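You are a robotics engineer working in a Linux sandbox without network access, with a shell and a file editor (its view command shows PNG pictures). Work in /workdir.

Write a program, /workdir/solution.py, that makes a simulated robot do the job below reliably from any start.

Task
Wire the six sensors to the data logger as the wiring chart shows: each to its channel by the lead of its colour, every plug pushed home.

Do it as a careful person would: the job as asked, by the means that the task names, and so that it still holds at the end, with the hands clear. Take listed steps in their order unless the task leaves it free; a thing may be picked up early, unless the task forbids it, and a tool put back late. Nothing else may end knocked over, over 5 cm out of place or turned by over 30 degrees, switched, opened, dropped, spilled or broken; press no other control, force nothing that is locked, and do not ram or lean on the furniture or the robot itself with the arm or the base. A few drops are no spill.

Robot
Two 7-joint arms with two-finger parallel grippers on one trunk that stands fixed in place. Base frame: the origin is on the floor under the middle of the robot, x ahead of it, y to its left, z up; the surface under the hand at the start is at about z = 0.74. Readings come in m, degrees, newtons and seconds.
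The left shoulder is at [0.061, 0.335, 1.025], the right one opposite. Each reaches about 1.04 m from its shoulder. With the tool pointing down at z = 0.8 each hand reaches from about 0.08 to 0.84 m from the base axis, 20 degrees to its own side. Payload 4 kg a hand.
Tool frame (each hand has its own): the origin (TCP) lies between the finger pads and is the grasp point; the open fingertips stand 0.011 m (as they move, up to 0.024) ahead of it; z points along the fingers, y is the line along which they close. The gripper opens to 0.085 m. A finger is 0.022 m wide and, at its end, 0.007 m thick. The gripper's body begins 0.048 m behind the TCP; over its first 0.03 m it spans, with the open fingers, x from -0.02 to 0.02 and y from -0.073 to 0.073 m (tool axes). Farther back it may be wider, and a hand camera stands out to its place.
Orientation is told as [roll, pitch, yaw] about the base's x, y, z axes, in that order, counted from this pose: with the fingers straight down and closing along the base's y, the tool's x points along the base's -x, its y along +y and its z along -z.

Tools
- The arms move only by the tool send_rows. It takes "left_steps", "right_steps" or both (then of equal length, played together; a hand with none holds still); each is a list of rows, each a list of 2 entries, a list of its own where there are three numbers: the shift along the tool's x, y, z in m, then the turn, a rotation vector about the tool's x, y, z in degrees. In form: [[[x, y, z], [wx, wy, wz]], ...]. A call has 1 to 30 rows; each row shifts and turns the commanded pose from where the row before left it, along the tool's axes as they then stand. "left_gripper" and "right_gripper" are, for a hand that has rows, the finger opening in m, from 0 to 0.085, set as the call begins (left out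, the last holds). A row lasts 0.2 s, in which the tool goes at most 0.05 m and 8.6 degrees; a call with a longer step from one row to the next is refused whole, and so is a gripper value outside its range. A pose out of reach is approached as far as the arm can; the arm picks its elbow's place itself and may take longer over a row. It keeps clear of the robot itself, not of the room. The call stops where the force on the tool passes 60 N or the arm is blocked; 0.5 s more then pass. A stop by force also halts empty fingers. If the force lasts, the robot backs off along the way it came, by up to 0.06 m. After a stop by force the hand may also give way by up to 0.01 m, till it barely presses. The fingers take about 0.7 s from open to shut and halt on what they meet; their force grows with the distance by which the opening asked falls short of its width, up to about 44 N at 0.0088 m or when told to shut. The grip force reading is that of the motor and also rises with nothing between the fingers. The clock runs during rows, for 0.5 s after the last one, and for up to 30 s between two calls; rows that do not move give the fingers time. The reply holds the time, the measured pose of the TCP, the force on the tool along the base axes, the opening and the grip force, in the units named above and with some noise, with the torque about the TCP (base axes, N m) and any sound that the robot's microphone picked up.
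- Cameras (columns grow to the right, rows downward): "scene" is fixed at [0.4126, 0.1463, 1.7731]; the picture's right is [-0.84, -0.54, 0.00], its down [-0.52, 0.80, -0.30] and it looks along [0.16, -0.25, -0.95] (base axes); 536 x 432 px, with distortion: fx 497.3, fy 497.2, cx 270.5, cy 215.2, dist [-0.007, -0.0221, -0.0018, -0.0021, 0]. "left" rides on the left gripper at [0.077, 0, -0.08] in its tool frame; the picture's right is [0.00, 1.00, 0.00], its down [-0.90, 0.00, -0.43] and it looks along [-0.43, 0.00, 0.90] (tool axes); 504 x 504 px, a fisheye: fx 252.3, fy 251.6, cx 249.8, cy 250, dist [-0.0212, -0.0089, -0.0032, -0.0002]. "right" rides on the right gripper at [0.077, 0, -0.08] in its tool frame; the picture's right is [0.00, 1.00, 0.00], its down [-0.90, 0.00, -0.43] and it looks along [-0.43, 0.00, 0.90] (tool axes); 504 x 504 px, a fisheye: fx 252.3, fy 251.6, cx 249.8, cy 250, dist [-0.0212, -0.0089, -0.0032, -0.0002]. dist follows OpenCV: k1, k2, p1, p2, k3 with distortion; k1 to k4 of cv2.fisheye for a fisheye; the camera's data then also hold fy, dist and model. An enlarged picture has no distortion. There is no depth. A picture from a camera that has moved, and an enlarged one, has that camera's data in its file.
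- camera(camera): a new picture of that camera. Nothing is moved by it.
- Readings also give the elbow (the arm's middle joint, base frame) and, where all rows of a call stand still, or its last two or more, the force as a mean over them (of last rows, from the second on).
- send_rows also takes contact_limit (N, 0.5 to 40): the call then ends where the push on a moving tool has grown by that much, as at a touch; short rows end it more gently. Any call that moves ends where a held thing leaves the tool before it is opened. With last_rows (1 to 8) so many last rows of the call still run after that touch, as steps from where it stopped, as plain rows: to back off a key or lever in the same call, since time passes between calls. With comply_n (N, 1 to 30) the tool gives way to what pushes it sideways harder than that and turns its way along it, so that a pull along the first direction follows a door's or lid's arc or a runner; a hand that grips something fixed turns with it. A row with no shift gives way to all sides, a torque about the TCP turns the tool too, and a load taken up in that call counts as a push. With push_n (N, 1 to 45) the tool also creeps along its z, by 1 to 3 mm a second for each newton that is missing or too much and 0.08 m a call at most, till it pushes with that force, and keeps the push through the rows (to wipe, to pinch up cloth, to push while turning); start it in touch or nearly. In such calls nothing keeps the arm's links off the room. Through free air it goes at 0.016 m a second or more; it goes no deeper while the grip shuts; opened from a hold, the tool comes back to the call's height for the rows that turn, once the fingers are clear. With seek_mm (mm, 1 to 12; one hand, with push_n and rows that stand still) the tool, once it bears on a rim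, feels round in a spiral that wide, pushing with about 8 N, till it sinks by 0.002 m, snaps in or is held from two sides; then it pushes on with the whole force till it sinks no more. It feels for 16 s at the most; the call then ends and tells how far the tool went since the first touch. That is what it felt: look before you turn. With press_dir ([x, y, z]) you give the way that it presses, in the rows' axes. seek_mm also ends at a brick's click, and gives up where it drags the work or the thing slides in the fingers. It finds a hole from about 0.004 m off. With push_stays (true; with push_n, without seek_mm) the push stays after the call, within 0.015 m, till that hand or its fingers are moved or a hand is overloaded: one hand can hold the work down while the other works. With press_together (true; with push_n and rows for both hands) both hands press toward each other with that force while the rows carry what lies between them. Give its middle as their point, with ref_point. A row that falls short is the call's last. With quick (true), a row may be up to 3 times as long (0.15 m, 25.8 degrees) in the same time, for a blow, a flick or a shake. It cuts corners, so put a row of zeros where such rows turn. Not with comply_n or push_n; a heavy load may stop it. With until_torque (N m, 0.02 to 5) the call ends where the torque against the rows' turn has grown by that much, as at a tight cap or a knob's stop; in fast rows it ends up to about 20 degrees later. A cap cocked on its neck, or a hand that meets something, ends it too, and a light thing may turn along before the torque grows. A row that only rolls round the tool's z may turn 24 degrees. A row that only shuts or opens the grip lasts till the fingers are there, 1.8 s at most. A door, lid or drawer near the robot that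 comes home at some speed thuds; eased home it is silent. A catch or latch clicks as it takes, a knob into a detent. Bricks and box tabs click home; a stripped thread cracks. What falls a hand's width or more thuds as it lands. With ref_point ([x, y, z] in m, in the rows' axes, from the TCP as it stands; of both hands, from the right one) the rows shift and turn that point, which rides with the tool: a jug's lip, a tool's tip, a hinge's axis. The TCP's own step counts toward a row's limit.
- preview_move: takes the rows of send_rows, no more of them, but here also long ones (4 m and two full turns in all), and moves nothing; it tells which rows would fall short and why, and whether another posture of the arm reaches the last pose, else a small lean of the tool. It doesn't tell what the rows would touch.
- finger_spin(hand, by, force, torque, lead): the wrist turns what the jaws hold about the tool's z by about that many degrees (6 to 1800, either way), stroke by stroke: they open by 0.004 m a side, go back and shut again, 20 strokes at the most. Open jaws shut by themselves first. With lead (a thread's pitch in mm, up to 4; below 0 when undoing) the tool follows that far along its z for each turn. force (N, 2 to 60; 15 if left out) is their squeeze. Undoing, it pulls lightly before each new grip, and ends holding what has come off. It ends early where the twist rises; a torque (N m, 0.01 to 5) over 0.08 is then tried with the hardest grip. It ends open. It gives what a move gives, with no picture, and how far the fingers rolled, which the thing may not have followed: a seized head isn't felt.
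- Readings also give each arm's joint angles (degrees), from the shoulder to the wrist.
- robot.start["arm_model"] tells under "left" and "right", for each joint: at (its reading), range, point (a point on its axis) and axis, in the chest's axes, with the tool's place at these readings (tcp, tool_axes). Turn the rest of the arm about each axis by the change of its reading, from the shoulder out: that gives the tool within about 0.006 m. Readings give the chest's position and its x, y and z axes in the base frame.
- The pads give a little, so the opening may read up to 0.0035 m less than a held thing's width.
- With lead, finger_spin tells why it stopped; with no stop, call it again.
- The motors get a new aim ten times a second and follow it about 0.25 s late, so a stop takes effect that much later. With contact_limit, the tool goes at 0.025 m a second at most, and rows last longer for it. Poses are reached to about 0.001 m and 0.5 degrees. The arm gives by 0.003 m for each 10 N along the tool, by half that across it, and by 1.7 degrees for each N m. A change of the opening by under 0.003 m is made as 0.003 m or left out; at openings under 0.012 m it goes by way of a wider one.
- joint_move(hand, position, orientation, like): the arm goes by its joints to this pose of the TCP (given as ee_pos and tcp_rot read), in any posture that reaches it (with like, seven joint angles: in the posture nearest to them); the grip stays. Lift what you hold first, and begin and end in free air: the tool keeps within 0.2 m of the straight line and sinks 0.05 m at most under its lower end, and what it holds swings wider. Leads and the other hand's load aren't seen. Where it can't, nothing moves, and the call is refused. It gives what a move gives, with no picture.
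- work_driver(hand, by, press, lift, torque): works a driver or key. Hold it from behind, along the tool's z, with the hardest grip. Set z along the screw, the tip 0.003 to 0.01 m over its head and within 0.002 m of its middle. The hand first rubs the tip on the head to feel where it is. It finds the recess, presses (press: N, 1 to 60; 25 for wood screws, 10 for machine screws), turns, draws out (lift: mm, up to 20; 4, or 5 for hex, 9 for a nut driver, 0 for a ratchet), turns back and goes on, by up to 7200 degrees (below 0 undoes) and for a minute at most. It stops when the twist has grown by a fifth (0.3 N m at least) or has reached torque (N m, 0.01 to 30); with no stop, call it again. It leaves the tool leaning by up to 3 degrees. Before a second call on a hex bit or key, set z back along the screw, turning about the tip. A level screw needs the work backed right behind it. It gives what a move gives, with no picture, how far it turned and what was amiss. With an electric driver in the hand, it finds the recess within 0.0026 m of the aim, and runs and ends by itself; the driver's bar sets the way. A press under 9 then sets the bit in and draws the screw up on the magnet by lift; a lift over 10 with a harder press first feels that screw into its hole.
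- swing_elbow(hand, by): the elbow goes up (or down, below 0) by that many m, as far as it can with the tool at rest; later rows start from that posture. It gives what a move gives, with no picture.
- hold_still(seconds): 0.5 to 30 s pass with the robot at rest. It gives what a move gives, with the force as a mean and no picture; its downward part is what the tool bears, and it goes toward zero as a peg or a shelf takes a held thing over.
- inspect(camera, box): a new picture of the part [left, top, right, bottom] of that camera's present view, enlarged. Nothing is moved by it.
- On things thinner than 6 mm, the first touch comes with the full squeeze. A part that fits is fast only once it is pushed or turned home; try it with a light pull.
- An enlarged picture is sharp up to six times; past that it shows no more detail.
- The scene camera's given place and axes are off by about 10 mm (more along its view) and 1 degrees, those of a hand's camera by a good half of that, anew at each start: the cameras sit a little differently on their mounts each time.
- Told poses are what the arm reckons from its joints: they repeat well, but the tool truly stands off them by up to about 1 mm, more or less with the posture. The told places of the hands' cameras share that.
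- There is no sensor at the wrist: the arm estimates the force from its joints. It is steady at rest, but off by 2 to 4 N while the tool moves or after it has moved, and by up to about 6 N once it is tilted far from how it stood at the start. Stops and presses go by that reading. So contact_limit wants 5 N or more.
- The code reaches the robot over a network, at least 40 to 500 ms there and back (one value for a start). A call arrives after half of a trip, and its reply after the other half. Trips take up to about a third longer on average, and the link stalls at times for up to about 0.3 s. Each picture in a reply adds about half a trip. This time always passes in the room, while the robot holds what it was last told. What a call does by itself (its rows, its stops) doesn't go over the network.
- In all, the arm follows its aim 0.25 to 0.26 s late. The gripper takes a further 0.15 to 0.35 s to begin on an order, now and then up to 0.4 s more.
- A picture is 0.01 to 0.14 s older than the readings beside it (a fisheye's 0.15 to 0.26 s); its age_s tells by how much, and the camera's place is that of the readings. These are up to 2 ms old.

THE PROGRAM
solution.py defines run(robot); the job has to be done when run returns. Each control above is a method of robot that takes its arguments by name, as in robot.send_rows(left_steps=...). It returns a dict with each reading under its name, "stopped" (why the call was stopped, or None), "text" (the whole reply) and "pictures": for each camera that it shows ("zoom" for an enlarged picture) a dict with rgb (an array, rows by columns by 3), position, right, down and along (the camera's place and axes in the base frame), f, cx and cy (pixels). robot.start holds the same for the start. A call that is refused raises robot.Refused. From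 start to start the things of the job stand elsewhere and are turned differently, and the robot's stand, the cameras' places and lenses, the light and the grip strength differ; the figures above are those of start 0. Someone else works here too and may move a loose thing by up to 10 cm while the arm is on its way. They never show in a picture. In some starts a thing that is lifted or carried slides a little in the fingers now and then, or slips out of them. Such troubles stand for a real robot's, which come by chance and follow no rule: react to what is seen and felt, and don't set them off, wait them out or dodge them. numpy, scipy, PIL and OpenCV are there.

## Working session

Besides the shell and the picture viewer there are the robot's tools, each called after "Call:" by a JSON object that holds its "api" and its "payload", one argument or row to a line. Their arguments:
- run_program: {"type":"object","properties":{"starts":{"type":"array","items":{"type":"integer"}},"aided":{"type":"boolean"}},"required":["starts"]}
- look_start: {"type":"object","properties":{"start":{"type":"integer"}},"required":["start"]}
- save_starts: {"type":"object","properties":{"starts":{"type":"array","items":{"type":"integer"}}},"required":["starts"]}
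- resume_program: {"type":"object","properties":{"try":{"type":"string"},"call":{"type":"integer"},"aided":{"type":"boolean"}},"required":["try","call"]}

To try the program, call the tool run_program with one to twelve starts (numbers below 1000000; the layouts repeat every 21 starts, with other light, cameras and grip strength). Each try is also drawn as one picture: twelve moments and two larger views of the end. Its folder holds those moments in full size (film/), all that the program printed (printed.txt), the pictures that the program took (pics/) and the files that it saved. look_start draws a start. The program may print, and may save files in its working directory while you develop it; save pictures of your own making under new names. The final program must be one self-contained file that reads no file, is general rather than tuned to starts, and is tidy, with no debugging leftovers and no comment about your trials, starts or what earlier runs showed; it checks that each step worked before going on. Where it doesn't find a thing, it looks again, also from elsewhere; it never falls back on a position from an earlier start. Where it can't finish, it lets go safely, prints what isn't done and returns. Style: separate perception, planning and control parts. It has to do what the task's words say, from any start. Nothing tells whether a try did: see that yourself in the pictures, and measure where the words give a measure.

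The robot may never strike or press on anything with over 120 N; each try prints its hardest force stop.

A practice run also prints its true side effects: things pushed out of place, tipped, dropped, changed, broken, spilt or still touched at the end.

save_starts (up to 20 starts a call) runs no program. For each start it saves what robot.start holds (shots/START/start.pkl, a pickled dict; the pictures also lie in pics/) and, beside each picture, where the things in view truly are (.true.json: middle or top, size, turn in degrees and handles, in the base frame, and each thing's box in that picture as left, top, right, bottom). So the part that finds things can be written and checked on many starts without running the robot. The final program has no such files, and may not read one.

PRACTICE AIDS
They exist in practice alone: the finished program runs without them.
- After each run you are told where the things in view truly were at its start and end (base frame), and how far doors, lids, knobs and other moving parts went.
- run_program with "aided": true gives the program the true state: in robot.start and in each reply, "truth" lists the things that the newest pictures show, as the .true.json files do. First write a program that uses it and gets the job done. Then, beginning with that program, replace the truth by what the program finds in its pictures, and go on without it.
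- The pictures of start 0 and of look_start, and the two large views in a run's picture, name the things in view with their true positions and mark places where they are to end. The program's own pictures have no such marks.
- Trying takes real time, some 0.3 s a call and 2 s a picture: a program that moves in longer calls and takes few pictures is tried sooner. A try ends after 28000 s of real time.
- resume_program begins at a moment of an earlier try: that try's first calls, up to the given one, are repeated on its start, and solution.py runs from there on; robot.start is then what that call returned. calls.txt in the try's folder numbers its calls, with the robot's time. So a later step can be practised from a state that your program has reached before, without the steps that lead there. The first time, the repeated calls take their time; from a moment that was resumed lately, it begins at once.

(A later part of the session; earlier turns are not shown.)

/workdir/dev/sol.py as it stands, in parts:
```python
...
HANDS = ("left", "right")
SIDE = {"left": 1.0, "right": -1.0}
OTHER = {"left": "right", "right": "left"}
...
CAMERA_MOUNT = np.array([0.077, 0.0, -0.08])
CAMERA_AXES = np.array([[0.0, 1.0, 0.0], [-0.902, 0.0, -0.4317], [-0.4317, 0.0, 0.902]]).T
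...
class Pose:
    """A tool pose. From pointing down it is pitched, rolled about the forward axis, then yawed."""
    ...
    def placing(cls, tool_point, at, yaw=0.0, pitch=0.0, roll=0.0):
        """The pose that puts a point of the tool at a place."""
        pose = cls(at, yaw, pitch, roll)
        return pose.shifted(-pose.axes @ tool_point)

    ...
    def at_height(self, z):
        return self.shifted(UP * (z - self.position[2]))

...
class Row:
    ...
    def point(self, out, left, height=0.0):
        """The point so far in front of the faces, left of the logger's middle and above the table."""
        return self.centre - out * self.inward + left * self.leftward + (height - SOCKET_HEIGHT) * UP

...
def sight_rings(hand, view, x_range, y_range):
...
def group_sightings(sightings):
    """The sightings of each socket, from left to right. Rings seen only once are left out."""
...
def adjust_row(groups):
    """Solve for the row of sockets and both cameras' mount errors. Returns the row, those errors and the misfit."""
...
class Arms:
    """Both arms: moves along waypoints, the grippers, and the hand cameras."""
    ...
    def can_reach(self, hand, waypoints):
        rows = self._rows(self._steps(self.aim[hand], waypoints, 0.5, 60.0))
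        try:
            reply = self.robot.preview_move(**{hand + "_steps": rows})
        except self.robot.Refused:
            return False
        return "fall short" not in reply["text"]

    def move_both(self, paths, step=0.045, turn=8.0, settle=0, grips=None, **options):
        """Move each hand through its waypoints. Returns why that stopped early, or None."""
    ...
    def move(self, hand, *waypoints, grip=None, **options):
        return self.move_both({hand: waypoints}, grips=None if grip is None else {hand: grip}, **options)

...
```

```bash
cd /workdir && cat parts/50_control.py dev/build.py dev/io_.py dev/t_survey.py; ls runs
```

```text
# =============================================================================
# Control
# =============================================================================

STILL_ROW = [[0.0, 0.0, 0.0], [0.0, 0.0, 0.0]]
MAX_ROWS = 30
WIDE_OPEN = 0.085


class Arms:
    """Both arms: moves along waypoints, the grippers, and the hand cameras."""

    def __init__(self, robot):
        self.robot = robot
        self.reading = robot.start
        self.lens = {hand: robot.start["pictures"][hand] for hand in HANDS}
        self.mount_error = {hand: np.zeros(6) for hand in HANDS}
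        self.aim = {hand: Pose(np.zeros(3)) for hand in HANDS}
        self.aim = {hand: self.pose(hand) for hand in HANDS}
        self.heard = []

    def pose(self, hand):
        axes = Rotation.from_euler("xyz", self.reading[hand + "_tcp_rot"], degrees=True).as_matrix() @ TOOL_DOWN
        return Pose.from_axes(self.reading[hand + "_ee_pos"], axes, self.aim[hand].yaw)

    def opening(self, hand):
        return self.reading[hand + "_opening"]

    @staticmethod
    def _steps(start, waypoints, step, turn):
        """The poses, one a row, that lead through the waypoints."""
        poses = [start]
        for goal in waypoints:
            last = poses[-1]
            count = max(np.linalg.norm(goal.position - last.position) / step, last.angle_to(goal) / turn)
            count = max(1, int(np.ceil(count)))
            poses += [last.towards(goal, (i + 1) / count) for i in range(count)]
        return poses

    @staticmethod
    def _rows(poses):
        return [[a.to_tool(b.position).tolist(),
                 Rotation.from_matrix(a.axes.T @ b.axes).as_rotvec(degrees=True).tolist()]
                for a, b in zip(poses, poses[1:])]

    def can_reach(self, hand, waypoints):
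        rows = self._rows(self._steps(self.aim[hand], waypoints, 0.5, 60.0))
        try:
            reply = self.robot.preview_move(**{hand + "_steps": rows})
        except self.robot.Refused:
            return False
        return "fall short" not in reply["text"]

    def move_both(self, paths, step=0.045, turn=8.0, settle=0, grips=None, **options):
        """Move each hand through its waypoints. Returns why that stopped early, or None."""
        tracks = {hand: self._steps(self.aim[hand], path, step, turn) for hand, path in paths.items()}
        length = max(len(track) for track in tracks.values()) + settle
        tracks = {hand: track + track[-1:] * (length - len(track)) for hand, track in tracks.items()}
        options.update({hand + "_gripper": width for hand, width in (grips or {}).items()})
        for first in range(0, length - 1, MAX_ROWS):
            pieces = {hand: track[first:first + MAX_ROWS + 1] for hand, track in tracks.items()}
            self.reading = self.robot.send_rows(
                **{hand + "_steps": self._rows(piece) for hand, piece in pieces.items()}, **options)
            stopped = self.reading["stopped"]
            if self.reading.get("heard"):
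                self.heard.append(str(self.reading["heard"]))
            for hand, piece in pieces.items():
                self.aim[hand] = piece[-1]
                if stopped:
                    self.aim[hand] = self.pose(hand)
            if stopped:
                return stopped
        return None

    def move(self, hand, *waypoints, grip=None, **options):
        return self.move_both({hand: waypoints}, grips=None if grip is None else {hand: grip}, **options)

    def set_grip(self, hand, width):
        return self.move(hand, self.aim[hand], grip=width, settle=2)

    def look(self, hand, points):
        """An enlarged picture by a hand's camera that takes in the points."""
        pose = self.pose(hand)
        right, down, along = (pose.axes @ CAMERA_AXES).T
        lens = dict(self.lens[hand], position=pose.to_base(CAMERA_MOUNT), right=right, down=down, along=along)
        pixels = View(lens, self.mount_error[hand]).project(points).reshape(-1, 2)
        limit = np.array(lens["rgb"].shape[1::-1])
        low, high = np.clip(pixels.min(axis=0), 0, limit), np.clip(pixels.max(axis=0), 0, limit)
        size = np.maximum(high - low, 40)
        low = np.clip((low + high - size) / 2, 0, limit - size)
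        box = [int(v) for v in np.round([*low, *(low + size)])]
        return View(self.robot.inspect(camera=hand, box=box)["pictures"]["zoom"], self.mount_error[hand])

import sys,glob
# usage: build.py [extra files appended]; with 'only:00,50' restricts parts
args=sys.argv[1:]; only=None
if args and args[0].startswith('only:'): only=args.pop(0)[5:].split(',')
fs=[f for f in sorted(glob.glob('/workdir/parts/*.py')) if only is None or f.split('/')[-1][:2] in only]
src=''.join(open(f).read() for f in fs)
open('/workdir/dev/sol.py','w').write(src)
for a in args: src+='\n'+open(a).read()
open('/workdir/solution.py','w').write(src.rstrip('\n')+'\n')
compile(src,'solution.py','exec')
import json,glob,cv2,numpy as np,pickle,sys,os
sys.path.insert(0,'/workdir/dev')
np.set_printoptions(suppress=True,precision=4,linewidth=160)
def load(png):
    d=json.load(open(png[:-4]+'.json'))
    for k in ('position','right','down','along','dist'):
        if k in d: d[k]=np.array(d[k])
    d['rgb']=cv2.imread(png)[:,:,::-1].copy(); return d
def zooms(run): return sorted(glob.glob(f'/workdir/runs/{run}/pics/*zoom.png'))
def mont(ims,cols,out='/workdir/tmp/a.png',sc=1.0,rgb=True):
    ims=[np.clip(i,0,255).astype(np.uint8) for i in ims]
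    ims=[np.dstack([i]*3) if i.ndim==2 else i for i in ims]
    if sc!=1: ims=[cv2.resize(i,None,fx=sc,fy=sc,interpolation=cv2.INTER_AREA if sc<1 else cv2.INTER_CUBIC) for i in ims]
    h=max(i.shape[0] for i in ims); w=max(i.shape[1] for i in ims); rows=(len(ims)+cols-1)//cols
    M=np.zeros((rows*h,cols*w,3),np.uint8)
    for k,i in enumerate(ims): M[k//cols*h:k//cols*h+i.shape[0],k%cols*w:k%cols*w+i.shape[1]]=i
    cv2.imwrite(out,M[:,:,::-1] if rgb else M)
def run(robot):
    a=Arms(robot)
    st=a.move_both({'left':[Pose([0.47,0.14,1.0],0,-30)],'right':[Pose([0.47,-0.28,1.0],0,-30)]},settle=2,grips={'left':0.085,'right':0.085})
    print(st,a.reading['text'])
    for h,y in (('left',0.14),('right',-0.28)):
        v=a.look(h,[[x,y+d,0.785] for x in (0.55,0.78) for d in (-0.3,0.3)])
        print(v.rgb.shape,v.focal,v.centre)
    st=a.move_both({'left':[Pose([0.52,0.14,1.08],0,0)],'right':[Pose([0.52,-0.28,1.08],0,0)]},settle=2)
    for h,y in (('left',0.14),('right',-0.28)):
        v=a.look(h,[[x,y+d,0.745] for x in (0.3,0.7) for d in (-0.27,0.27)])
        print(v.rgb.shape,v.focal,v.centre)
    a.move_both({'left':[Pose([0.45,0.35,1.08],0,0)],'right':[Pose([0.6,-0.1,1.1],0,-35)]},settle=2)
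    v=a.look('right',[[x,-0.1+d,z] for x,z in ((0.75,0.8),(0.95,1.03)) for d in (-0.25,0.25)])
002_start1
003_start0
004_start0
005_start0
006_start0
007_start0
008_start0
009_start0
010_start0
011_start1
011_start10
011_start12
011_start14
011_start15
011_start16
011_start7
011_start8
```

View /workdir/start0/pics/000_scene.png

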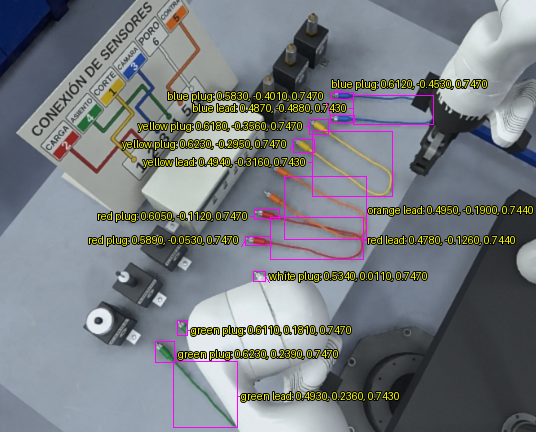

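```bash
cd /workdir && python dev/mont.py tmp/a.png 3 1.0 runs/011_start1/pics/*zoom.png 2>&1 | tail -1; ls runs/011_start1/pics; cat dev/mont.py
```

```text
000_left.json
000_left.png
000_right.json
000_right.png
000_scene.json
000_scene.png
002_zoom.json
002_zoom.png
003_zoom.json
003_zoom.png
005_zoom.json
005_zoom.png
006_zoom.json
006_zoom.png
009_zoom.json
009_zoom.png
import sys,cv2,numpy as np
# usage: mont.py out cols [scale] files...
out,cols=sys.argv[1],int(sys.argv[2]); files=sys.argv[3:]; sc=1.0
try: sc=float(files[0]); files=files[1:]
except ValueError: pass
ims=[cv2.imread(f) for f in files]
ims=[cv2.resize(i,None,fx=sc,fy=sc,interpolation=cv2.INTER_AREA if sc<1 else cv2.INTER_CUBIC) for i in ims]
h=max(i.shape[0] for i in ims); w=max(i.shape[1] for i in ims)
rows=(len(ims)+cols-1)//cols
M=np.zeros((rows*h,cols*w,3),np.uint8)
for k,(i,f) in enumerate(zip(ims,files)):
    y,x=k//cols*h,k%cols*w
    M[y:y+i.shape[0],x:x+i.shape[1]]=i
    cv2.putText(M,f.split('/')[-1][:-4],(x+3,y+12),0,0.4,(255,0,255),1)
cv2.imwrite(out,M)
```

View /workdir/tmp/a.png

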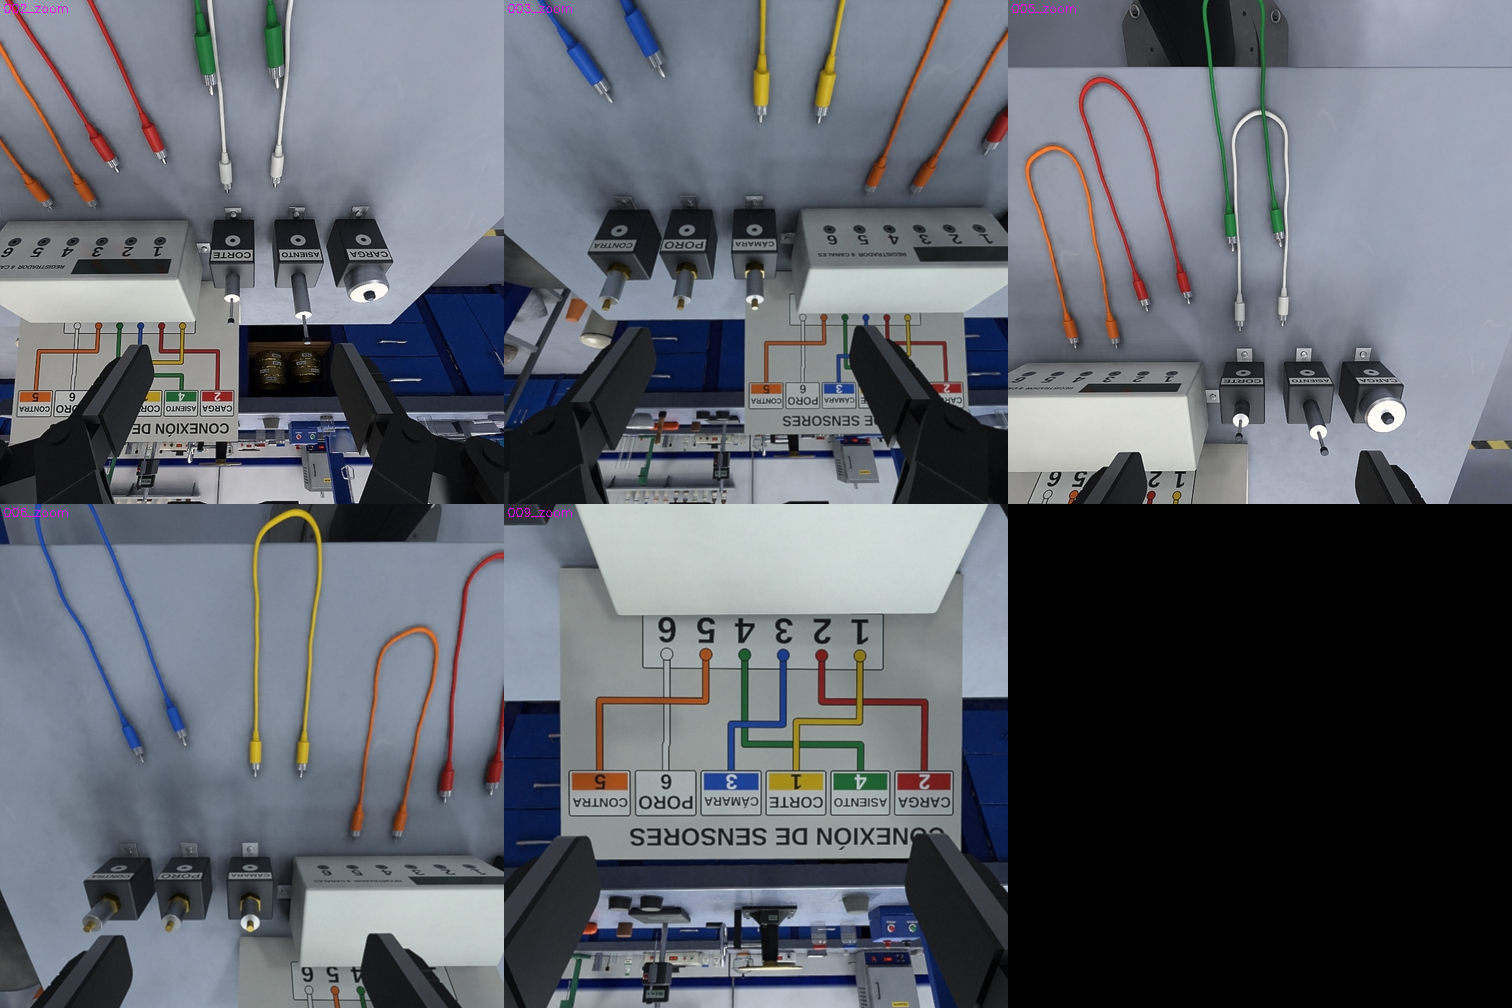

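```bash
cd /workdir && cat > dev/t_survey.py <<'EOF'
import json
def viewing_pose(target, distance, yaw, pitch):
    return Pose.placing(CAMERA_MOUNT + distance * CAMERA_AXES[:, 2], target, yaw, pitch)

def run(robot):
    a=Arms(robot); log=open('log.txt','w'); tags=[]
    def P(*x): print(*x,file=log,flush=True)
    def look(h,pts,tag):
        v=a.look(h,pts); tags.append((h,tag)); json.dump(tags,open('tags.json','w')); return v
    far={'left':0.16,'right':-0.26}
    a.move_both({h:[Pose([0.47,far[h],1.0],0,-30)] for h in HANDS},settle=2,grips={h:0.085 for h in HANDS})
    S=[]
    for h,y in far.items():
        v=look(h,[[x,y+d,0.785] for x in (0.55,0.78) for d in (-0.3,0.3)],'far')
        S+=sight_rings(h,v,(0.52,0.82),(y-0.32,y+0.32))
    P([(s.hand,s.kind,s.position.round(3).tolist()) for s in S])
    ys=[s.position[1] for s in S if s.kind=='sensor']
    x=np.median([s.position[0] for s in S]); y0=(max(ys)+min(ys))/2
    P('rough',x,y0)
    park={h:Pose([0.40,SIDE[h]*0.52,1.1],SIDE[h]*30,0) for h in HANDS}
    C=[]
    for h in HANDS:
        s=SIDE[h]
        a.move(OTHER[h],park[OTHER[h]])
        for left,D,yaw,pitch in [(.29,.25,0,-35),(.24,.22,-25,-25),(.24,.2,35,-20),(.2,.27,0,-3),(.05,.23,-25,-35),(.08,.16,0,-12)]:
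            t=np.array([x,y0+s*left,0.785])
            pose=viewing_pose(t,D,s*yaw,pitch)
            ok=a.can_reach(h,[pose])
            P(h,left,D,yaw,pitch,pose.position.round(3),ok)
            if not ok: continue
            st=a.move(h,pose,settle=2)
            w=0.6*D
            v=look(h,[t+[0,dy,dz] for dy in (-w,w) for dz in (-0.04,0.05)],'close')
            n=sight_rings(h,v,(x-0.03,x+0.03),(t[1]-0.25,t[1]+0.25)); C+=n
            P('   ',st,len(n),(a.pose(h).position-pose.position).round(4))
        a.move(h,a.aim[h].at_height(1.05))
    row,err,mis=adjust_row(group_sightings(C))
    P(row.centre,row.heading,mis,[(k.kind[0],round(row.left(k.position),4)) for k in row.sockets],err)
    print(row.centre.round(4),round(row.heading,2),round(mis,5),len(row.sockets))
    a.mount_error=err
    h='left' if row.centre[1]>0 else 'right'
    a.move(OTHER[h],park[OTHER[h]])
    a.move(h,Pose(row.point(0.03,0,0.37),0,-35),settle=2)
    look(h,[row.point(o,l,z) for o,z in ((-0.15,0.06),(-0.3,0.28)) for l in (-0.2,0.2)],'chart')
    a.move(h,Pose(row.point(0.15,SIDE[h]*0.24,0.34),0,0))
    a.move_both({h:[Pose(row.point(0.15,SIDE[h]*0.24,0.34),0,0)] for h in HANDS},settle=2)
    for h in HANDS:
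        s=SIDE[h]
        look(h,[row.point(o,s*l) for o in (0.0,0.38) for l in (-0.04,0.54)],'table')
        look(h,[row.point(o,s*l) for o in (0.0,0.34) for l in (-0.04,0.26)],'table1')
        look(h,[row.point(o,s*l) for o in (0.0,0.34) for l in (0.22,0.54)],'table2')
EOF
python dev/build.py only:00,10,50 dev/t_survey.py
```

```text
(no output)
```

Call:
{"api": "run_program", "payload": {
  "starts": [1,2,3,6,7,10,14,15,16,18]
}}

```text
start 1: the program ran to its end; ended at 56 s after 52 calls; force stops 0; side effects: none; picture: runs/012_start1/film.png
truly, at the start (base frame, m): red lead middle [0.371, -0.01, 0.743]; red plug middle [0.49, 0.041, 0.747], turned -80.0 degrees; red plug middle [0.5, -0.018, 0.747], turned -80.0 degrees; green lead middle [0.295, 0.124, 0.742]; green plug middle [0.418, 0.166, 0.747], turned -79.0 degrees; green plug middle [0.423, 0.108, 0.747], turned -87.0 degrees; yellow lead middle [0.339, -0.24, 0.743]; yellow plug middle [0.466, -0.212, 0.747], turned -91.0 degrees; yellow plug middle [0.465, -0.272, 0.747], turned -91.0 degrees; blue lead middle [0.318, -0.437, 0.743]; blue plug middle [0.428, -0.369, 0.747], turned -71.0 degrees; blue plug middle [0.448, -0.425, 0.747], turned -71.0 degrees; white lead middle [0.399, 0.145, 0.743]; white plug middle [0.522, 0.176, 0.747], turned -91.0 degrees; white plug middle [0.53, 0.115, 0.747], turned -91.0 degrees; orange lead middle [0.428, -0.098, 0.743]
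truly, at the end (base frame, m): red lead middle [0.371, -0.01, 0.743]; red plug middle [0.49, 0.041, 0.747], turned -80.0 degrees; red plug middle [0.5, -0.018, 0.747], turned -80.0 degrees; green lead middle [0.295, 0.124, 0.742]; green plug middle [0.418, 0.166, 0.747], turned -79.0 degrees; green plug middle [0.423, 0.108, 0.747], turned -87.0 degrees; yellow lead middle [0.339, -0.24, 0.743]; yellow plug middle [0.466, -0.212, 0.747], turned -91.0 degrees; yellow plug middle [0.465, -0.272, 0.747], turned -91.0 degrees; blue lead middle [0.318, -0.437, 0.743]; blue plug middle [0.428, -0.369, 0.747], turned -71.0 degrees; blue plug middle [0.448, -0.425, 0.747], turned -71.0 degrees; white lead middle [0.399, 0.145, 0.743]; white plug middle [0.522, 0.176, 0.747], turned -91.0 degrees; white plug middle [0.53, 0.115, 0.747], turned -91.0 degrees; orange lead middle [0.428, -0.098, 0.743]
[ 0.6049 -0.0807  0.7859] 0.04 0.00018 9

start 2: the program crashed; ended at 4 s after 3 calls; force stops 0; side effects: none; picture: runs/012_start2/film.png
truly, at the start (base frame, m): red lead middle [0.465, 0.047, 0.743]; red plug middle [0.593, 0.07, 0.747], turned -93.0 degrees; red plug middle [0.589, 0.01, 0.747], turned -93.0 degrees; green lead middle [0.371, 0.198, 0.743]; green plug middle [0.5, 0.215, 0.747], turned -96.0 degrees; green plug middle [0.494, 0.155, 0.747], turned -96.0 degrees; yellow lead middle [0.431, -0.266, 0.745]; yellow plug middle [0.536, -0.189, 0.747], turned -69.0 degrees; yellow plug middle [0.559, -0.245, 0.747], turned -68.0 degrees; blue lead middle [0.419, -0.303, 0.746]; blue plug middle [0.547, -0.315, 0.747], turned -102.0 degrees; blue plug middle [0.53, -0.374, 0.747], turned -110.0 degrees; white lead middle [0.466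, 0.187, 0.744]; white plug middle [0.592, 0.21, 0.747], turned -92.0 degrees; white plug middle [0.59, 0.15, 0.747], turned -92.0 degrees; orange lead middle [0.474, -0.09, 0.743]
truly, at the end (base frame, m): red lead middle [0.465, 0.047, 0.743]; red plug middle [0.593, 0.07, 0.747], turned -93.0 degrees; red plug middle [0.589, 0.01, 0.747], turned -93.0 degrees; green lead middle [0.371, 0.198, 0.743]; green plug middle [0.5, 0.215, 0.747], turned -96.0 degrees; green plug middle [0.494, 0.155, 0.747], turned -96.0 degrees; yellow lead middle [0.431, -0.266, 0.745]; yellow plug middle [0.536, -0.189, 0.747], turned -69.0 degrees; yellow plug middle [0.559, -0.245, 0.747], turned -68.0 degrees; blue lead middle [0.419, -0.303, 0.746]; blue plug middle [0.547, -0.315, 0.747], turned -102.0 degrees; blue plug middle [0.53, -0.374, 0.747], turned -110.0 degrees; white lead middle [0.466, 0.187, 0.744]; white plug middle [0.592, 0.21, 0.747], turned -92.0 degrees; white plug middle [0.59, 0.15, 0.747], turned -92.0 degrees; orange lead middle [0.474, -0.09, 0.743]
Traceback (most recent call last):
  File "solution.py", line 470, in run
    x=np.median([s.position[0] for s in S]); y0=(max(ys)+min(ys))/2
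                                                 ~~~^^^^
ValueError: max() iterable argument is empty

start 3: the program ran to its end; ended at 56 s after 48 calls; force stops 0; side effects: none; picture: runs/012_start3/film.png
truly, at the start (base frame, m): red lead middle [0.512, 0.101, 0.743]; red plug middle [0.64, 0.077, 0.747], turned -113.0 degrees; red plug middle [0.615, 0.022, 0.747], turned -114.0 degrees; green lead middle [0.511, 0.265, 0.743]; green plug middle [0.62, 0.336, 0.747], turned -70.0 degrees; green plug middle [0.64, 0.28, 0.747], turned -70.0 degrees; yellow lead middle [0.378, -0.135, 0.739]; yellow plug middle [0.504, -0.101, 0.747], turned -90.0 degrees; yellow plug middle [0.504, -0.162, 0.747], turned -89.0 degrees; blue lead middle [0.484, -0.352, 0.743]; blue plug middle [0.593, -0.281, 0.747], turned -70.0 degrees; blue plug middle [0.614, -0.338, 0.747], turned -70.0 degrees; white lead middle [0.497, 0.16, 0.744]; white plug middle [0.622, 0.189, 0.747], turned -89.0 degrees; white plug middle [0.625, 0.13, 0.747], turned -91.0 degrees; orange lead middle [0.488, -0.115, 0.743]
truly, at the end (base frame, m): red lead middle [0.512, 0.101, 0.743]; red plug middle [0.64, 0.077, 0.747], turned -113.0 degrees; red plug middle [0.615, 0.022, 0.747], turned -114.0 degrees; green lead middle [0.511, 0.265, 0.743]; green plug middle [0.62, 0.336, 0.747], turned -70.0 degrees; green plug middle [0.64, 0.28, 0.747], turned -70.0 degrees; yellow lead middle [0.378, -0.135, 0.739]; yellow plug middle [0.504, -0.101, 0.747], turned -90.0 degrees; yellow plug middle [0.504, -0.162, 0.747], turned -89.0 degrees; blue lead middle [0.484, -0.352, 0.743]; blue plug middle [0.593, -0.281, 0.747], turned -70.0 degrees; blue plug middle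 [0.614, -0.338, 0.747], turned -70.0 degrees; white lead middle [0.497, 0.16, 0.744]; white plug middle [0.622, 0.189, 0.747], turned -89.0 degrees; white plug middle [0.625, 0.13, 0.747], turned -91.0 degrees; orange lead middle [0.488, -0.115, 0.743]
[ 0.705  -0.0289  0.7849] 0.12 0.0002 9

start 6: the program crashed; ended at 4 s after 3 calls; force stops 0; side effects: none; picture: runs/012_start6/film.png
truly, at the start (base frame, m): red lead middle [0.49, 0.005, 0.743]; red plug middle [0.613, 0.047, 0.747], turned -85.0 degrees; red plug middle [0.619, -0.013, 0.747], turned -85.0 degrees; green lead middle [0.488, 0.329, 0.743]; green plug middle [0.617, 0.348, 0.747], turned -95.0 degrees; green plug middle [0.612, 0.288, 0.747], turned -95.0 degrees; yellow lead middle [0.421, -0.129, 0.744]; yellow plug middle [0.544, -0.088, 0.747], turned -84.0 degrees; yellow plug middle [0.55, -0.145, 0.747], turned -90.0 degrees; blue lead middle [0.419, -0.207, 0.743]; blue plug middle [0.548, -0.225, 0.747], turned -105.0 degrees; blue plug middle [0.525, -0.28, 0.747], turned -112.0 degrees; white lead middle [0.469, 0.142, 0.743]; white plug middle [0.577, 0.215, 0.747], turned -69.0 degrees; white plug middle [0.598, 0.159, 0.747], turned -69.0 degrees; orange lead middle [0.526, -0.117, 0.744]
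truly, at the end (base frame, m): red lead middle [0.49, 0.005, 0.743]; red plug middle [0.613, 0.047, 0.747], turned -85.0 degrees; red plug middle [0.619, -0.013, 0.747], turned -85.0 degrees; green lead middle [0.488, 0.329, 0.743]; green plug middle [0.617, 0.348, 0.747], turned -95.0 degrees; green plug middle [0.612, 0.288, 0.747], turned -95.0 degrees; yellow lead middle [0.421, -0.129, 0.744]; yellow plug middle [0.544, -0.088, 0.747], turned -84.0 degrees; yellow plug middle [0.55, -0.145, 0.747], turned -90.0 degrees; blue lead middle [0.419, -0.207, 0.743]; blue plug middle [0.548, -0.225, 0.747], turned -105.0 degrees; blue plug middle [0.525, -0.28, 0.747], turned -112.0 degrees; white lead middle [0.469, 0.142, 0.743]; white plug middle [0.577, 0.215, 0.747], turned -69.0 degrees; white plug middle [0.598, 0.159, 0.747], turned -69.0 degrees; orange lead middle [0.526, -0.117, 0.744]
Traceback (most recent call last):
  File "solution.py", line 470, in run
    x=np.median([s.position[0] for s in S]); y0=(max(ys)+min(ys))/2
                                                 ~~~^^^^
ValueError: max() iterable argument is empty

start 7: the program ran to its end; ended at 55 s after 54 calls; force stops 0; side effects: none; picture: runs/012_start7/film.png
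truly, at the start (base frame, m): red lead middle [0.384, -0.162, 0.744]; red plug middle [0.466, -0.077, 0.747], turned -65.0 degrees; red plug middle [0.515, -0.113, 0.747], turned -61.0 degrees; green lead middle [0.306, 0.117, 0.742]; green plug middle [0.435, 0.131, 0.747], turned -97.0 degrees; green plug middle [0.428, 0.071, 0.747], turned -97.0 degrees; yellow lead middle [0.306, -0.209, 0.742]; yellow plug middle [0.432, -0.21, 0.747], turned -99.0 degrees; yellow plug middle [0.428, -0.258, 0.747], turned -100.0 degrees; blue lead middle [0.368, -0.427, 0.743]; blue plug middle [0.498, -0.437, 0.747], turned -108.0 degrees; blue plug middle [0.479, -0.495, 0.747], turned -108.0 degrees; white lead middle [0.411, -0.01, 0.743]; white plug middle [0.521, 0.059, 0.747], turned -71.0 degrees; white plug middle [0.54, 0.002, 0.747], turned -71.0 degrees; orange lead middle [0.407, -0.202, 0.745]
truly, at the end (base frame, m): red lead middle [0.384, -0.162, 0.744]; red plug middle [0.466, -0.077, 0.747], turned -65.0 degrees; red plug middle [0.515, -0.113, 0.747], turned -61.0 degrees; green lead middle [0.306, 0.117, 0.742]; green plug middle [0.435, 0.131, 0.747], turned -97.0 degrees; green plug middle [0.428, 0.071, 0.747], turned -97.0 degrees; yellow lead middle [0.306, -0.209, 0.742]; yellow plug middle [0.432, -0.21, 0.747], turned -99.0 degrees; yellow plug middle [0.428, -0.258, 0.747], turned -100.0 degrees; blue lead middle [0.368, -0.427, 0.743]; blue plug middle [0.498, -0.437, 0.747], turned -108.0 degrees; blue plug middle [0.479, -0.495, 0.747], turned -108.0 degrees; white lead middle [0.411, -0.01, 0.743]; white plug middle [0.521, 0.059, 0.747], turned -71.0 degrees; white plug middle [0.54, 0.002, 0.747], turned -71.0 degrees; orange lead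 middle [0.407, -0.202, 0.745]
[ 0.6056 -0.1302  0.7854] 0.01 0.00021 11

start 10: the program ran to its end; ended at 53 s after 52 calls; force stops 0; side effects: none; picture: runs/012_start10/film.png
truly, at the start (base frame, m): red lead middle [0.449, -0.013, 0.745]; red plug middle [0.561, 0.02, 0.747], turned 114.0 degrees; red plug middle [0.578, -0.033, 0.747], turned 79.0 degrees; green lead middle [0.464, 0.226, 0.743]; green plug middle [0.579, 0.286, 0.747], turned -76.0 degrees; green plug middle [0.594, 0.228, 0.747], turned -76.0 degrees; yellow lead middle [0.457, -0.285, 0.743]; yellow plug middle [0.568, -0.218, 0.747], turned -72.0 degrees; yellow plug middle [0.587, -0.275, 0.747], turned -72.0 degrees; blue lead middle [0.434, -0.437, 0.743]; blue plug middle [0.533, -0.353, 0.747], turned -63.0 degrees; blue plug middle [0.561, -0.406, 0.747], turned -63.0 degrees; white lead middle [0.484, 0.073, 0.743]; white plug middle [0.604, 0.125, 0.747], turned -80.0 degrees; white plug middle [0.614, 0.065, 0.747], turned -80.0 degrees; orange lead middle [0.457, -0.121, 0.743]
truly, at the end (base frame, m): red lead middle [0.449, -0.013, 0.745]; red plug middle [0.561, 0.02, 0.747], turned 114.0 degrees; red plug middle [0.578, -0.033, 0.747], turned 79.0 degrees; green lead middle [0.464, 0.226, 0.743]; green plug middle [0.579, 0.286, 0.747], turned -76.0 degrees; green plug middle [0.594, 0.228, 0.747], turned -76.0 degrees; yellow lead middle [0.457, -0.285, 0.743]; yellow plug middle [0.568, -0.218, 0.747], turned -72.0 degrees; yellow plug middle [0.587, -0.275, 0.747], turned -72.0 degrees; blue lead middle [0.434, -0.437, 0.743]; blue plug middle [0.533, -0.353, 0.747], turned -63.0 degrees; blue plug middle [0.561, -0.406, 0.747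], turned -63.0 degrees; white lead middle [0.484, 0.073, 0.743]; white plug middle [0.604, 0.125, 0.747], turned -80.0 degrees; white plug middle [0.614, 0.065, 0.747], turned -80.0 degrees; orange lead middle [0.457, -0.121, 0.743]
[ 0.7051 -0.0785  0.7851] 0.07 0.0001 9

start 14: the program ran to its end; ended at 58 s after 54 calls; force stops 0; side effects: none; picture: runs/012_start14/film.png
truly, at the start (base frame, m): red lead middle [0.387, -0.067, 0.744]; red plug middle [0.51, -0.026, 0.747], turned -82.0 degrees; red plug middle [0.515, -0.084, 0.747], turned -85.0 degrees; green lead middle [0.286, 0.119, 0.741]; green plug middle [0.406, 0.17, 0.747], turned -81.0 degrees; green plug middle [0.416, 0.111, 0.747], turned -81.0 degrees; yellow lead middle [0.352, -0.313, 0.743]; yellow plug middle [0.479, -0.286, 0.747], turned -91.0 degrees; yellow plug middle [0.477, -0.347, 0.747], turned -91.0 degrees; blue lead middle [0.421, -0.45, 0.743]; blue plug middle [0.55, -0.462, 0.747], turned -109.0 degrees; blue plug middle [0.53, -0.519, 0.747], turned -109.0 degrees; white lead middle [0.417, 0.091, 0.743]; white plug middle [0.542, 0.137, 0.747], turned -110.0 degrees; white plug middle [0.522, 0.081, 0.747], turned -110.0 degrees; orange lead middle [0.433, -0.096, 0.744]
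truly, at the end (base frame, m): red lead middle [0.387, -0.067, 0.744]; red plug middle [0.51, -0.026, 0.747], turned -82.0 degrees; red plug middle [0.515, -0.084, 0.747], turned -85.0 degrees; green lead middle [0.286, 0.119, 0.741]; green plug middle [0.406, 0.17, 0.747], turned -81.0 degrees; green plug middle [0.416, 0.111, 0.747], turned -81.0 degrees; yellow lead middle [0.352, -0.313, 0.743]; yellow plug middle [0.479, -0.286, 0.747], turned -91.0 degrees; yellow plug middle [0.477, -0.347, 0.747], turned -91.0 degrees; blue lead middle [0.421, -0.45, 0.743]; blue plug middle [0.55, -0.462, 0.747], turned -109.0 degrees; blue plug middle [0.53, -0.519, 0.747], turned -109.0 degrees; white lead middle [0.417, 0.091, 0.743]; white plug middle [0.542, 0.137, 0.747], turned -110.0 degrees; white plug middle [0.522, 0.081, 0.747], turned -110.0 degrees; orange lead middle [0.433, -0.096, 0.744]
[ 0.605  -0.13    0.7851] 0.07 0.00017 11

start 15: the program crashed; ended at 3 s after 3 calls; force stops 0; side effects: none; picture: runs/012_start15/film.png
truly, at the start (base frame, m): red lead middle [0.473, -0.057, 0.743]; red plug middle [0.603, -0.054, 0.747], turned -102.0 degrees; red plug middle [0.591, -0.113, 0.747], turned -102.0 degrees; green lead middle [0.501, 0.116, 0.744]; green plug middle [0.613, 0.19, 0.747], turned -66.0 degrees; green plug middle [0.624, 0.135, 0.747], turned -65.0 degrees; yellow lead middle [0.441, -0.248, 0.743]; yellow plug middle [0.567, -0.279, 0.747], turned -117.0 degrees; yellow plug middle [0.54, -0.332, 0.747], turned -117.0 degrees; blue lead middle [0.475, -0.405, 0.743]; blue plug middle [0.603, -0.429, 0.747], turned -114.0 degrees; blue plug middle [0.578, -0.484, 0.747], turned -114.0 degrees; white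 lead middle [0.505, 0.052, 0.744]; white plug middle [0.631, 0.084, 0.747], turned -85.0 degrees; white plug middle [0.633, 0.027, 0.747], turned -90.0 degrees; orange lead middle [0.456, -0.145, 0.743]
truly, at the end (base frame, m): red lead middle [0.473, -0.057, 0.743]; red plug middle [0.603, -0.054, 0.747], turned -102.0 degrees; red plug middle [0.591, -0.113, 0.747], turned -102.0 degrees; green lead middle [0.501, 0.116, 0.744]; green plug middle [0.613, 0.19, 0.747], turned -66.0 degrees; green plug middle [0.624, 0.135, 0.747], turned -65.0 degrees; yellow lead middle [0.441, -0.248, 0.743]; yellow plug middle [0.567, -0.279, 0.747], turned -117.0 degrees; yellow plug middle [0.54, -0.332, 0.747], turned -117.0 degrees; blue lead middle [0.475, -0.405, 0.743]; blue plug middle [0.603, -0.429, 0.747], turned -114.0 degrees; blue plug middle [0.578, -0.484, 0.747], turned -114.0 degrees; white lead middle [0.505, 0.052, 0.744]; white plug middle [0.631, 0.084, 0.747], turned -85.0 degrees; white plug middle [0.633, 0.027, 0.747], turned -90.0 degrees; orange lead middle [0.456, -0.145, 0.743]
Traceback (most recent call last):
  File "solution.py", line 470, in run
    x=np.median([s.position[0] for s in S]); y0=(max(ys)+min(ys))/2
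                                                 ~~~^^^^
ValueError: max() iterable argument is empty

start 16: the program ran to its end; ended at 71 s after 54 calls; force stops 0; side effects: none; picture: runs/012_start16/film.png
truly, at the start (base frame, m): red lead middle [0.523, 0.179, 0.743]; red plug middle [0.64, 0.122, 0.747], turned -130.0 degrees; red plug middle [0.602, 0.076, 0.747], turned -130.0 degrees; green lead middle [0.397, 0.243, 0.742]; green plug middle [0.526, 0.261, 0.747], turned -95.0 degrees; green plug middle [0.521, 0.201, 0.747], turned -95.0 degrees; yellow lead middle [0.53, -0.103, 0.743]; yellow plug middle [0.653, -0.14, 0.747], turned -127.0 degrees; yellow plug middle [0.625, -0.194, 0.747], turned -119.0 degrees; blue lead middle [0.497, -0.266, 0.743]; blue plug middle [0.627, -0.27, 0.747], turned -105.0 degrees; blue plug middle [0.612, -0.328, 0.747], turned -105.0 degrees; white lead middle [0.498, 0.225, 0.745]; white plug middle [0.631, 0.237, 0.747], turned -103.0 degrees; white plug middle [0.617, 0.178, 0.747], turned -103.0 degrees; orange lead middle [0.484, -0.024, 0.744]
truly, at the end (base frame, m): red lead middle [0.523, 0.179, 0.743]; red plug middle [0.64, 0.122, 0.747], turned -130.0 degrees; red plug middle [0.602, 0.076, 0.747], turned -130.0 degrees; green lead middle [0.397, 0.243, 0.742]; green plug middle [0.526, 0.261, 0.747], turned -95.0 degrees; green plug middle [0.521, 0.201, 0.747], turned -95.0 degrees; yellow lead middle [0.53, -0.103, 0.743]; yellow plug middle [0.653, -0.14, 0.747], turned -127.0 degrees; yellow plug middle [0.625, -0.194, 0.747], turned -119.0 degrees; blue lead middle [0.497, -0.266, 0.743]; blue plug middle [0.627, -0.27, 0.747], turned -105.0 degrees; blue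 plug middle [0.612, -0.328, 0.747], turned -105.0 degrees; white lead middle [0.498, 0.225, 0.745]; white plug middle [0.631, 0.237, 0.747], turned -103.0 degrees; white plug middle [0.617, 0.178, 0.747], turned -103.0 degrees; orange lead middle [0.484, -0.024, 0.744]
[0.7046 0.0136 0.7855] -0.15 0.00759 11

start 18: the program ran to its end; ended at 82 s after 54 calls; force stops 0; side effects: none; picture: runs/012_start18/film.png
truly, at the start (base frame, m): red lead middle [0.514, 0.09, 0.748]; red plug middle [0.633, 0.055, 0.747], turned -115.0 degrees; red plug middle [0.608, 0.0, 0.747], turned -115.0 degrees; green lead middle [0.488, 0.266, 0.743]; green plug middle [0.617, 0.284, 0.747], turned -95.0 degrees; green plug middle [0.612, 0.224, 0.747], turned -95.0 degrees; yellow lead middle [0.451, -0.201, 0.743]; yellow plug middle [0.577, -0.169, 0.747], turned -89.0 degrees; yellow plug middle [0.578, -0.23, 0.747], turned -89.0 degrees; blue lead middle [0.459, -0.396, 0.743]; blue plug middle [0.573, -0.335, 0.747], turned -75.0 degrees; blue plug middle [0.589, -0.393, 0.747], turned -75.0 degrees; white lead middle [0.422, 0.087, 0.743]; white plug middle [0.536, 0.15, 0.747], turned -75.0 degrees; white plug middle [0.552, 0.092, 0.747], turned -75.0 degrees; orange lead middle [0.523, -0.045, 0.743]
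truly, at the end (base frame, m): red lead middle [0.514, 0.09, 0.748]; red plug middle [0.633, 0.055, 0.747], turned -115.0 degrees; red plug middle [0.608, 0.0, 0.747], turned -115.0 degrees; green lead middle [0.488, 0.266, 0.743]; green plug middle [0.617, 0.284, 0.747], turned -95.0 degrees; green plug middle [0.612, 0.224, 0.747], turned -95.0 degrees; yellow lead middle [0.451, -0.201, 0.743]; yellow plug middle [0.577, -0.169, 0.747], turned -89.0 degrees; yellow plug middle [0.578, -0.23, 0.747], turned -89.0 degrees; blue lead middle [0.459, -0.396, 0.743]; blue plug middle [0.573, -0.335, 0.747], turned -75.0 degrees; blue plug middle [0.589, -0.393, 0.747], turned -75.0 degrees; white lead middle [0.422, 0.087, 0.743]; white plug middle [0.536, 0.15, 0.747], turned -75.0 degrees; white plug middle [0.552, 0.092, 0.747], turned -75.0 degrees; orange lead middle [0.523, -0.045, 0.743]
[ 0.7046 -0.03    0.7846] -0.06 0.00012 11
```

```bash
cd /workdir && cat runs/012_start1/log.txt runs/012_start16/log.txt; cat runs/012_start2/log.txt; python dev/mont.py tmp/a.png 4 0.75 $(ls runs/012_start1/pics/*zoom.png | head -12)
```

```text
[('left', 'channel', [0.616, 0.011, 0.785]), ('left', 'channel', [0.617, -0.072, 0.785]), ('right', 'channel', [0.592, -0.143, 0.785]), ('right', 'channel', [0.592, -0.103, 0.784]), ('right', 'sensor', [0.593, -0.282, 0.785])]
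rough 0.5930000000000001 -0.282424651824159
left 0.29 0.25 0 -35 [0.484 0.008 0.886] True
    None 6 [-0.0001  0.     -0.0003]
left 0.24 0.22 -25 -25 [ 0.533 -0.014  0.885] True
    None 6 [ 0.      0.0002 -0.0001]
left 0.24 0.2 35 -20 [ 0.558 -0.067  0.876] True
    None 6 [-0.0003 -0.0004 -0.0005]
left 0.2 0.27 0 -3 [ 0.545 -0.082  0.946] True
    None 6 [ 0.0004  0.0001 -0.    ]
left 0.05 0.23 -25 -35 [ 0.51  -0.194  0.877] True
    None 5 [ 0.0002 -0.0005  0.0002]
left 0.08 0.16 0 -12 [ 0.587 -0.202  0.85 ] True
    None 4 [-0.0001  0.0007 -0.0002]
right 0.29 0.25 0 -35 [ 0.484 -0.572  0.886] True
    None 0 [0.0007 0.0006 0.0001]
right 0.24 0.22 -25 -25 [ 0.533 -0.55   0.885] False
right 0.24 0.2 35 -20 [ 0.558 -0.498  0.876] True
    None 0 [ 0.0005  0.0004 -0.0004]
right 0.2 0.27 0 -3 [ 0.545 -0.482  0.946] True
    None 2 [0.0002 0.0002 0.0005]
right 0.05 0.23 -25 -35 [ 0.51  -0.371  0.877] True
    None 4 [0.0001 0.     0.0007]
right 0.08 0.16 0 -12 [ 0.587 -0.362  0.85 ] True
    None 3 [ 0.      0.0007 -0.0001]
[ 0.60485645 -0.08068327  0.78593706] 0.04174098181676805 0.0001833398560919205 [('c', np.float64(0.0999)), ('c', np.float64(0.0599)), ('c', np.float64(0.0199)), ('c', np.float64(-0.02)), ('c', np.float64(-0.06)), ('c', np.float64(-0.0999)), ('s', np.float64(-0.2001)), ('s', np.float64(-0.2903)), ('s', np.float64(-0.3803))] {'left': array([ 0.0038975 , -0.00446601, -0.00165988,  0.00512928,  0.00227244,
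        0.00490169]), 'right': array([-0.00023177,  0.00594244,  0.00787796, -0.0043516 ,  0.00581762,
        0.00482232])}
[('left', 'channel', [0.7, 0.042, 0.785]), ('left', 'channel', [0.7, 0.081, 0.785]), ('left', 'channel', [0.701, -0.036, 0.785]), ('left', 'channel', [0.701, 0.003, 0.784]), ('left', 'sensor', [0.699, 0.302, 0.785]), ('left', 'sensor', [0.7, 0.216, 0.785]), ('right', 'sensor', [0.684, -0.368, 0.785])]
rough 0.7000000000000002 -0.03314022896583352
left 0.29 0.25 0 -35 [0.591 0.257 0.886] True
    None 4 [-0.0004 -0.0003  0.0002]
left 0.24 0.22 -25 -25 [0.64  0.235 0.885] True
    None 4 [-0.0003 -0.0004 -0.0001]
left 0.24 0.2 35 -20 [0.665 0.182 0.876] True
    None 4 [-0.0005 -0.0007 -0.0006]
left 0.2 0.27 0 -3 [0.652 0.167 0.946] True
    None 6 [-0.0008  0.0001  0.0001]
left 0.05 0.23 -25 -35 [0.617 0.055 0.877] True
    None 6 [-0.0006  0.      0.0002]
left 0.08 0.16 0 -12 [0.694 0.047 0.85 ] True
    None 6 [-0.0018 -0.0003 -0.0004]
right 0.29 0.25 0 -35 [ 0.591 -0.323  0.886] True
    None 3 [0.0001 0.0002 0.0001]
right 0.24 0.22 -25 -25 [ 0.64  -0.301  0.885] True
    None 3 [ 0.0007  0.0001 -0.0002]
right 0.24 0.2 35 -20 [ 0.665 -0.248  0.876] True
    None 3 [0.0001 0.0008 0.0002]
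right 0.2 0.27 0 -3 [ 0.652 -0.233  0.946] True
    None 4 [-0.0002  0.0003 -0.0002]
right 0.05 0.23 -25 -35 [ 0.617 -0.122  0.877] True
    None 5 [-0.0004  0.0002  0.0005]
right 0.08 0.16 0 -12 [ 0.694 -0.113  0.85 ] True
    None 4 [-0.003   0.0016  0.    ]
[0.70455972 0.01362316 0.78546055] -0.15123572255073206 0.007589940762935194 [('s', np.float64(0.2967)), ('s', np.float64(0.207)), ('c', np.float64(0.107)), ('c', np.float64(0.0672)), ('c', np.float64(0.0273)), ('c', np.float64(-0.0146)), ('c', np.float64(-0.0912)), ('c', np.float64(-0.0957)), ('s', np.float64(-0.1956)), ('s', np.float64(-0.2857)), ('s', np.float64(-0.3753))] {'left': array([-0.00045064,  0.00146492, -0.01151291, -0.00597316,  0.00491599,
        0.00385309]), 'right': array([ 0.00686942,  0.00804175,  0.0064375 , -0.00525214,  0.00457202,
        0.00441353])}
[('right', 'channel', [0.666, -0.088, 0.786]), ('right', 'channel', [0.666, -0.047, 0.785])]
```

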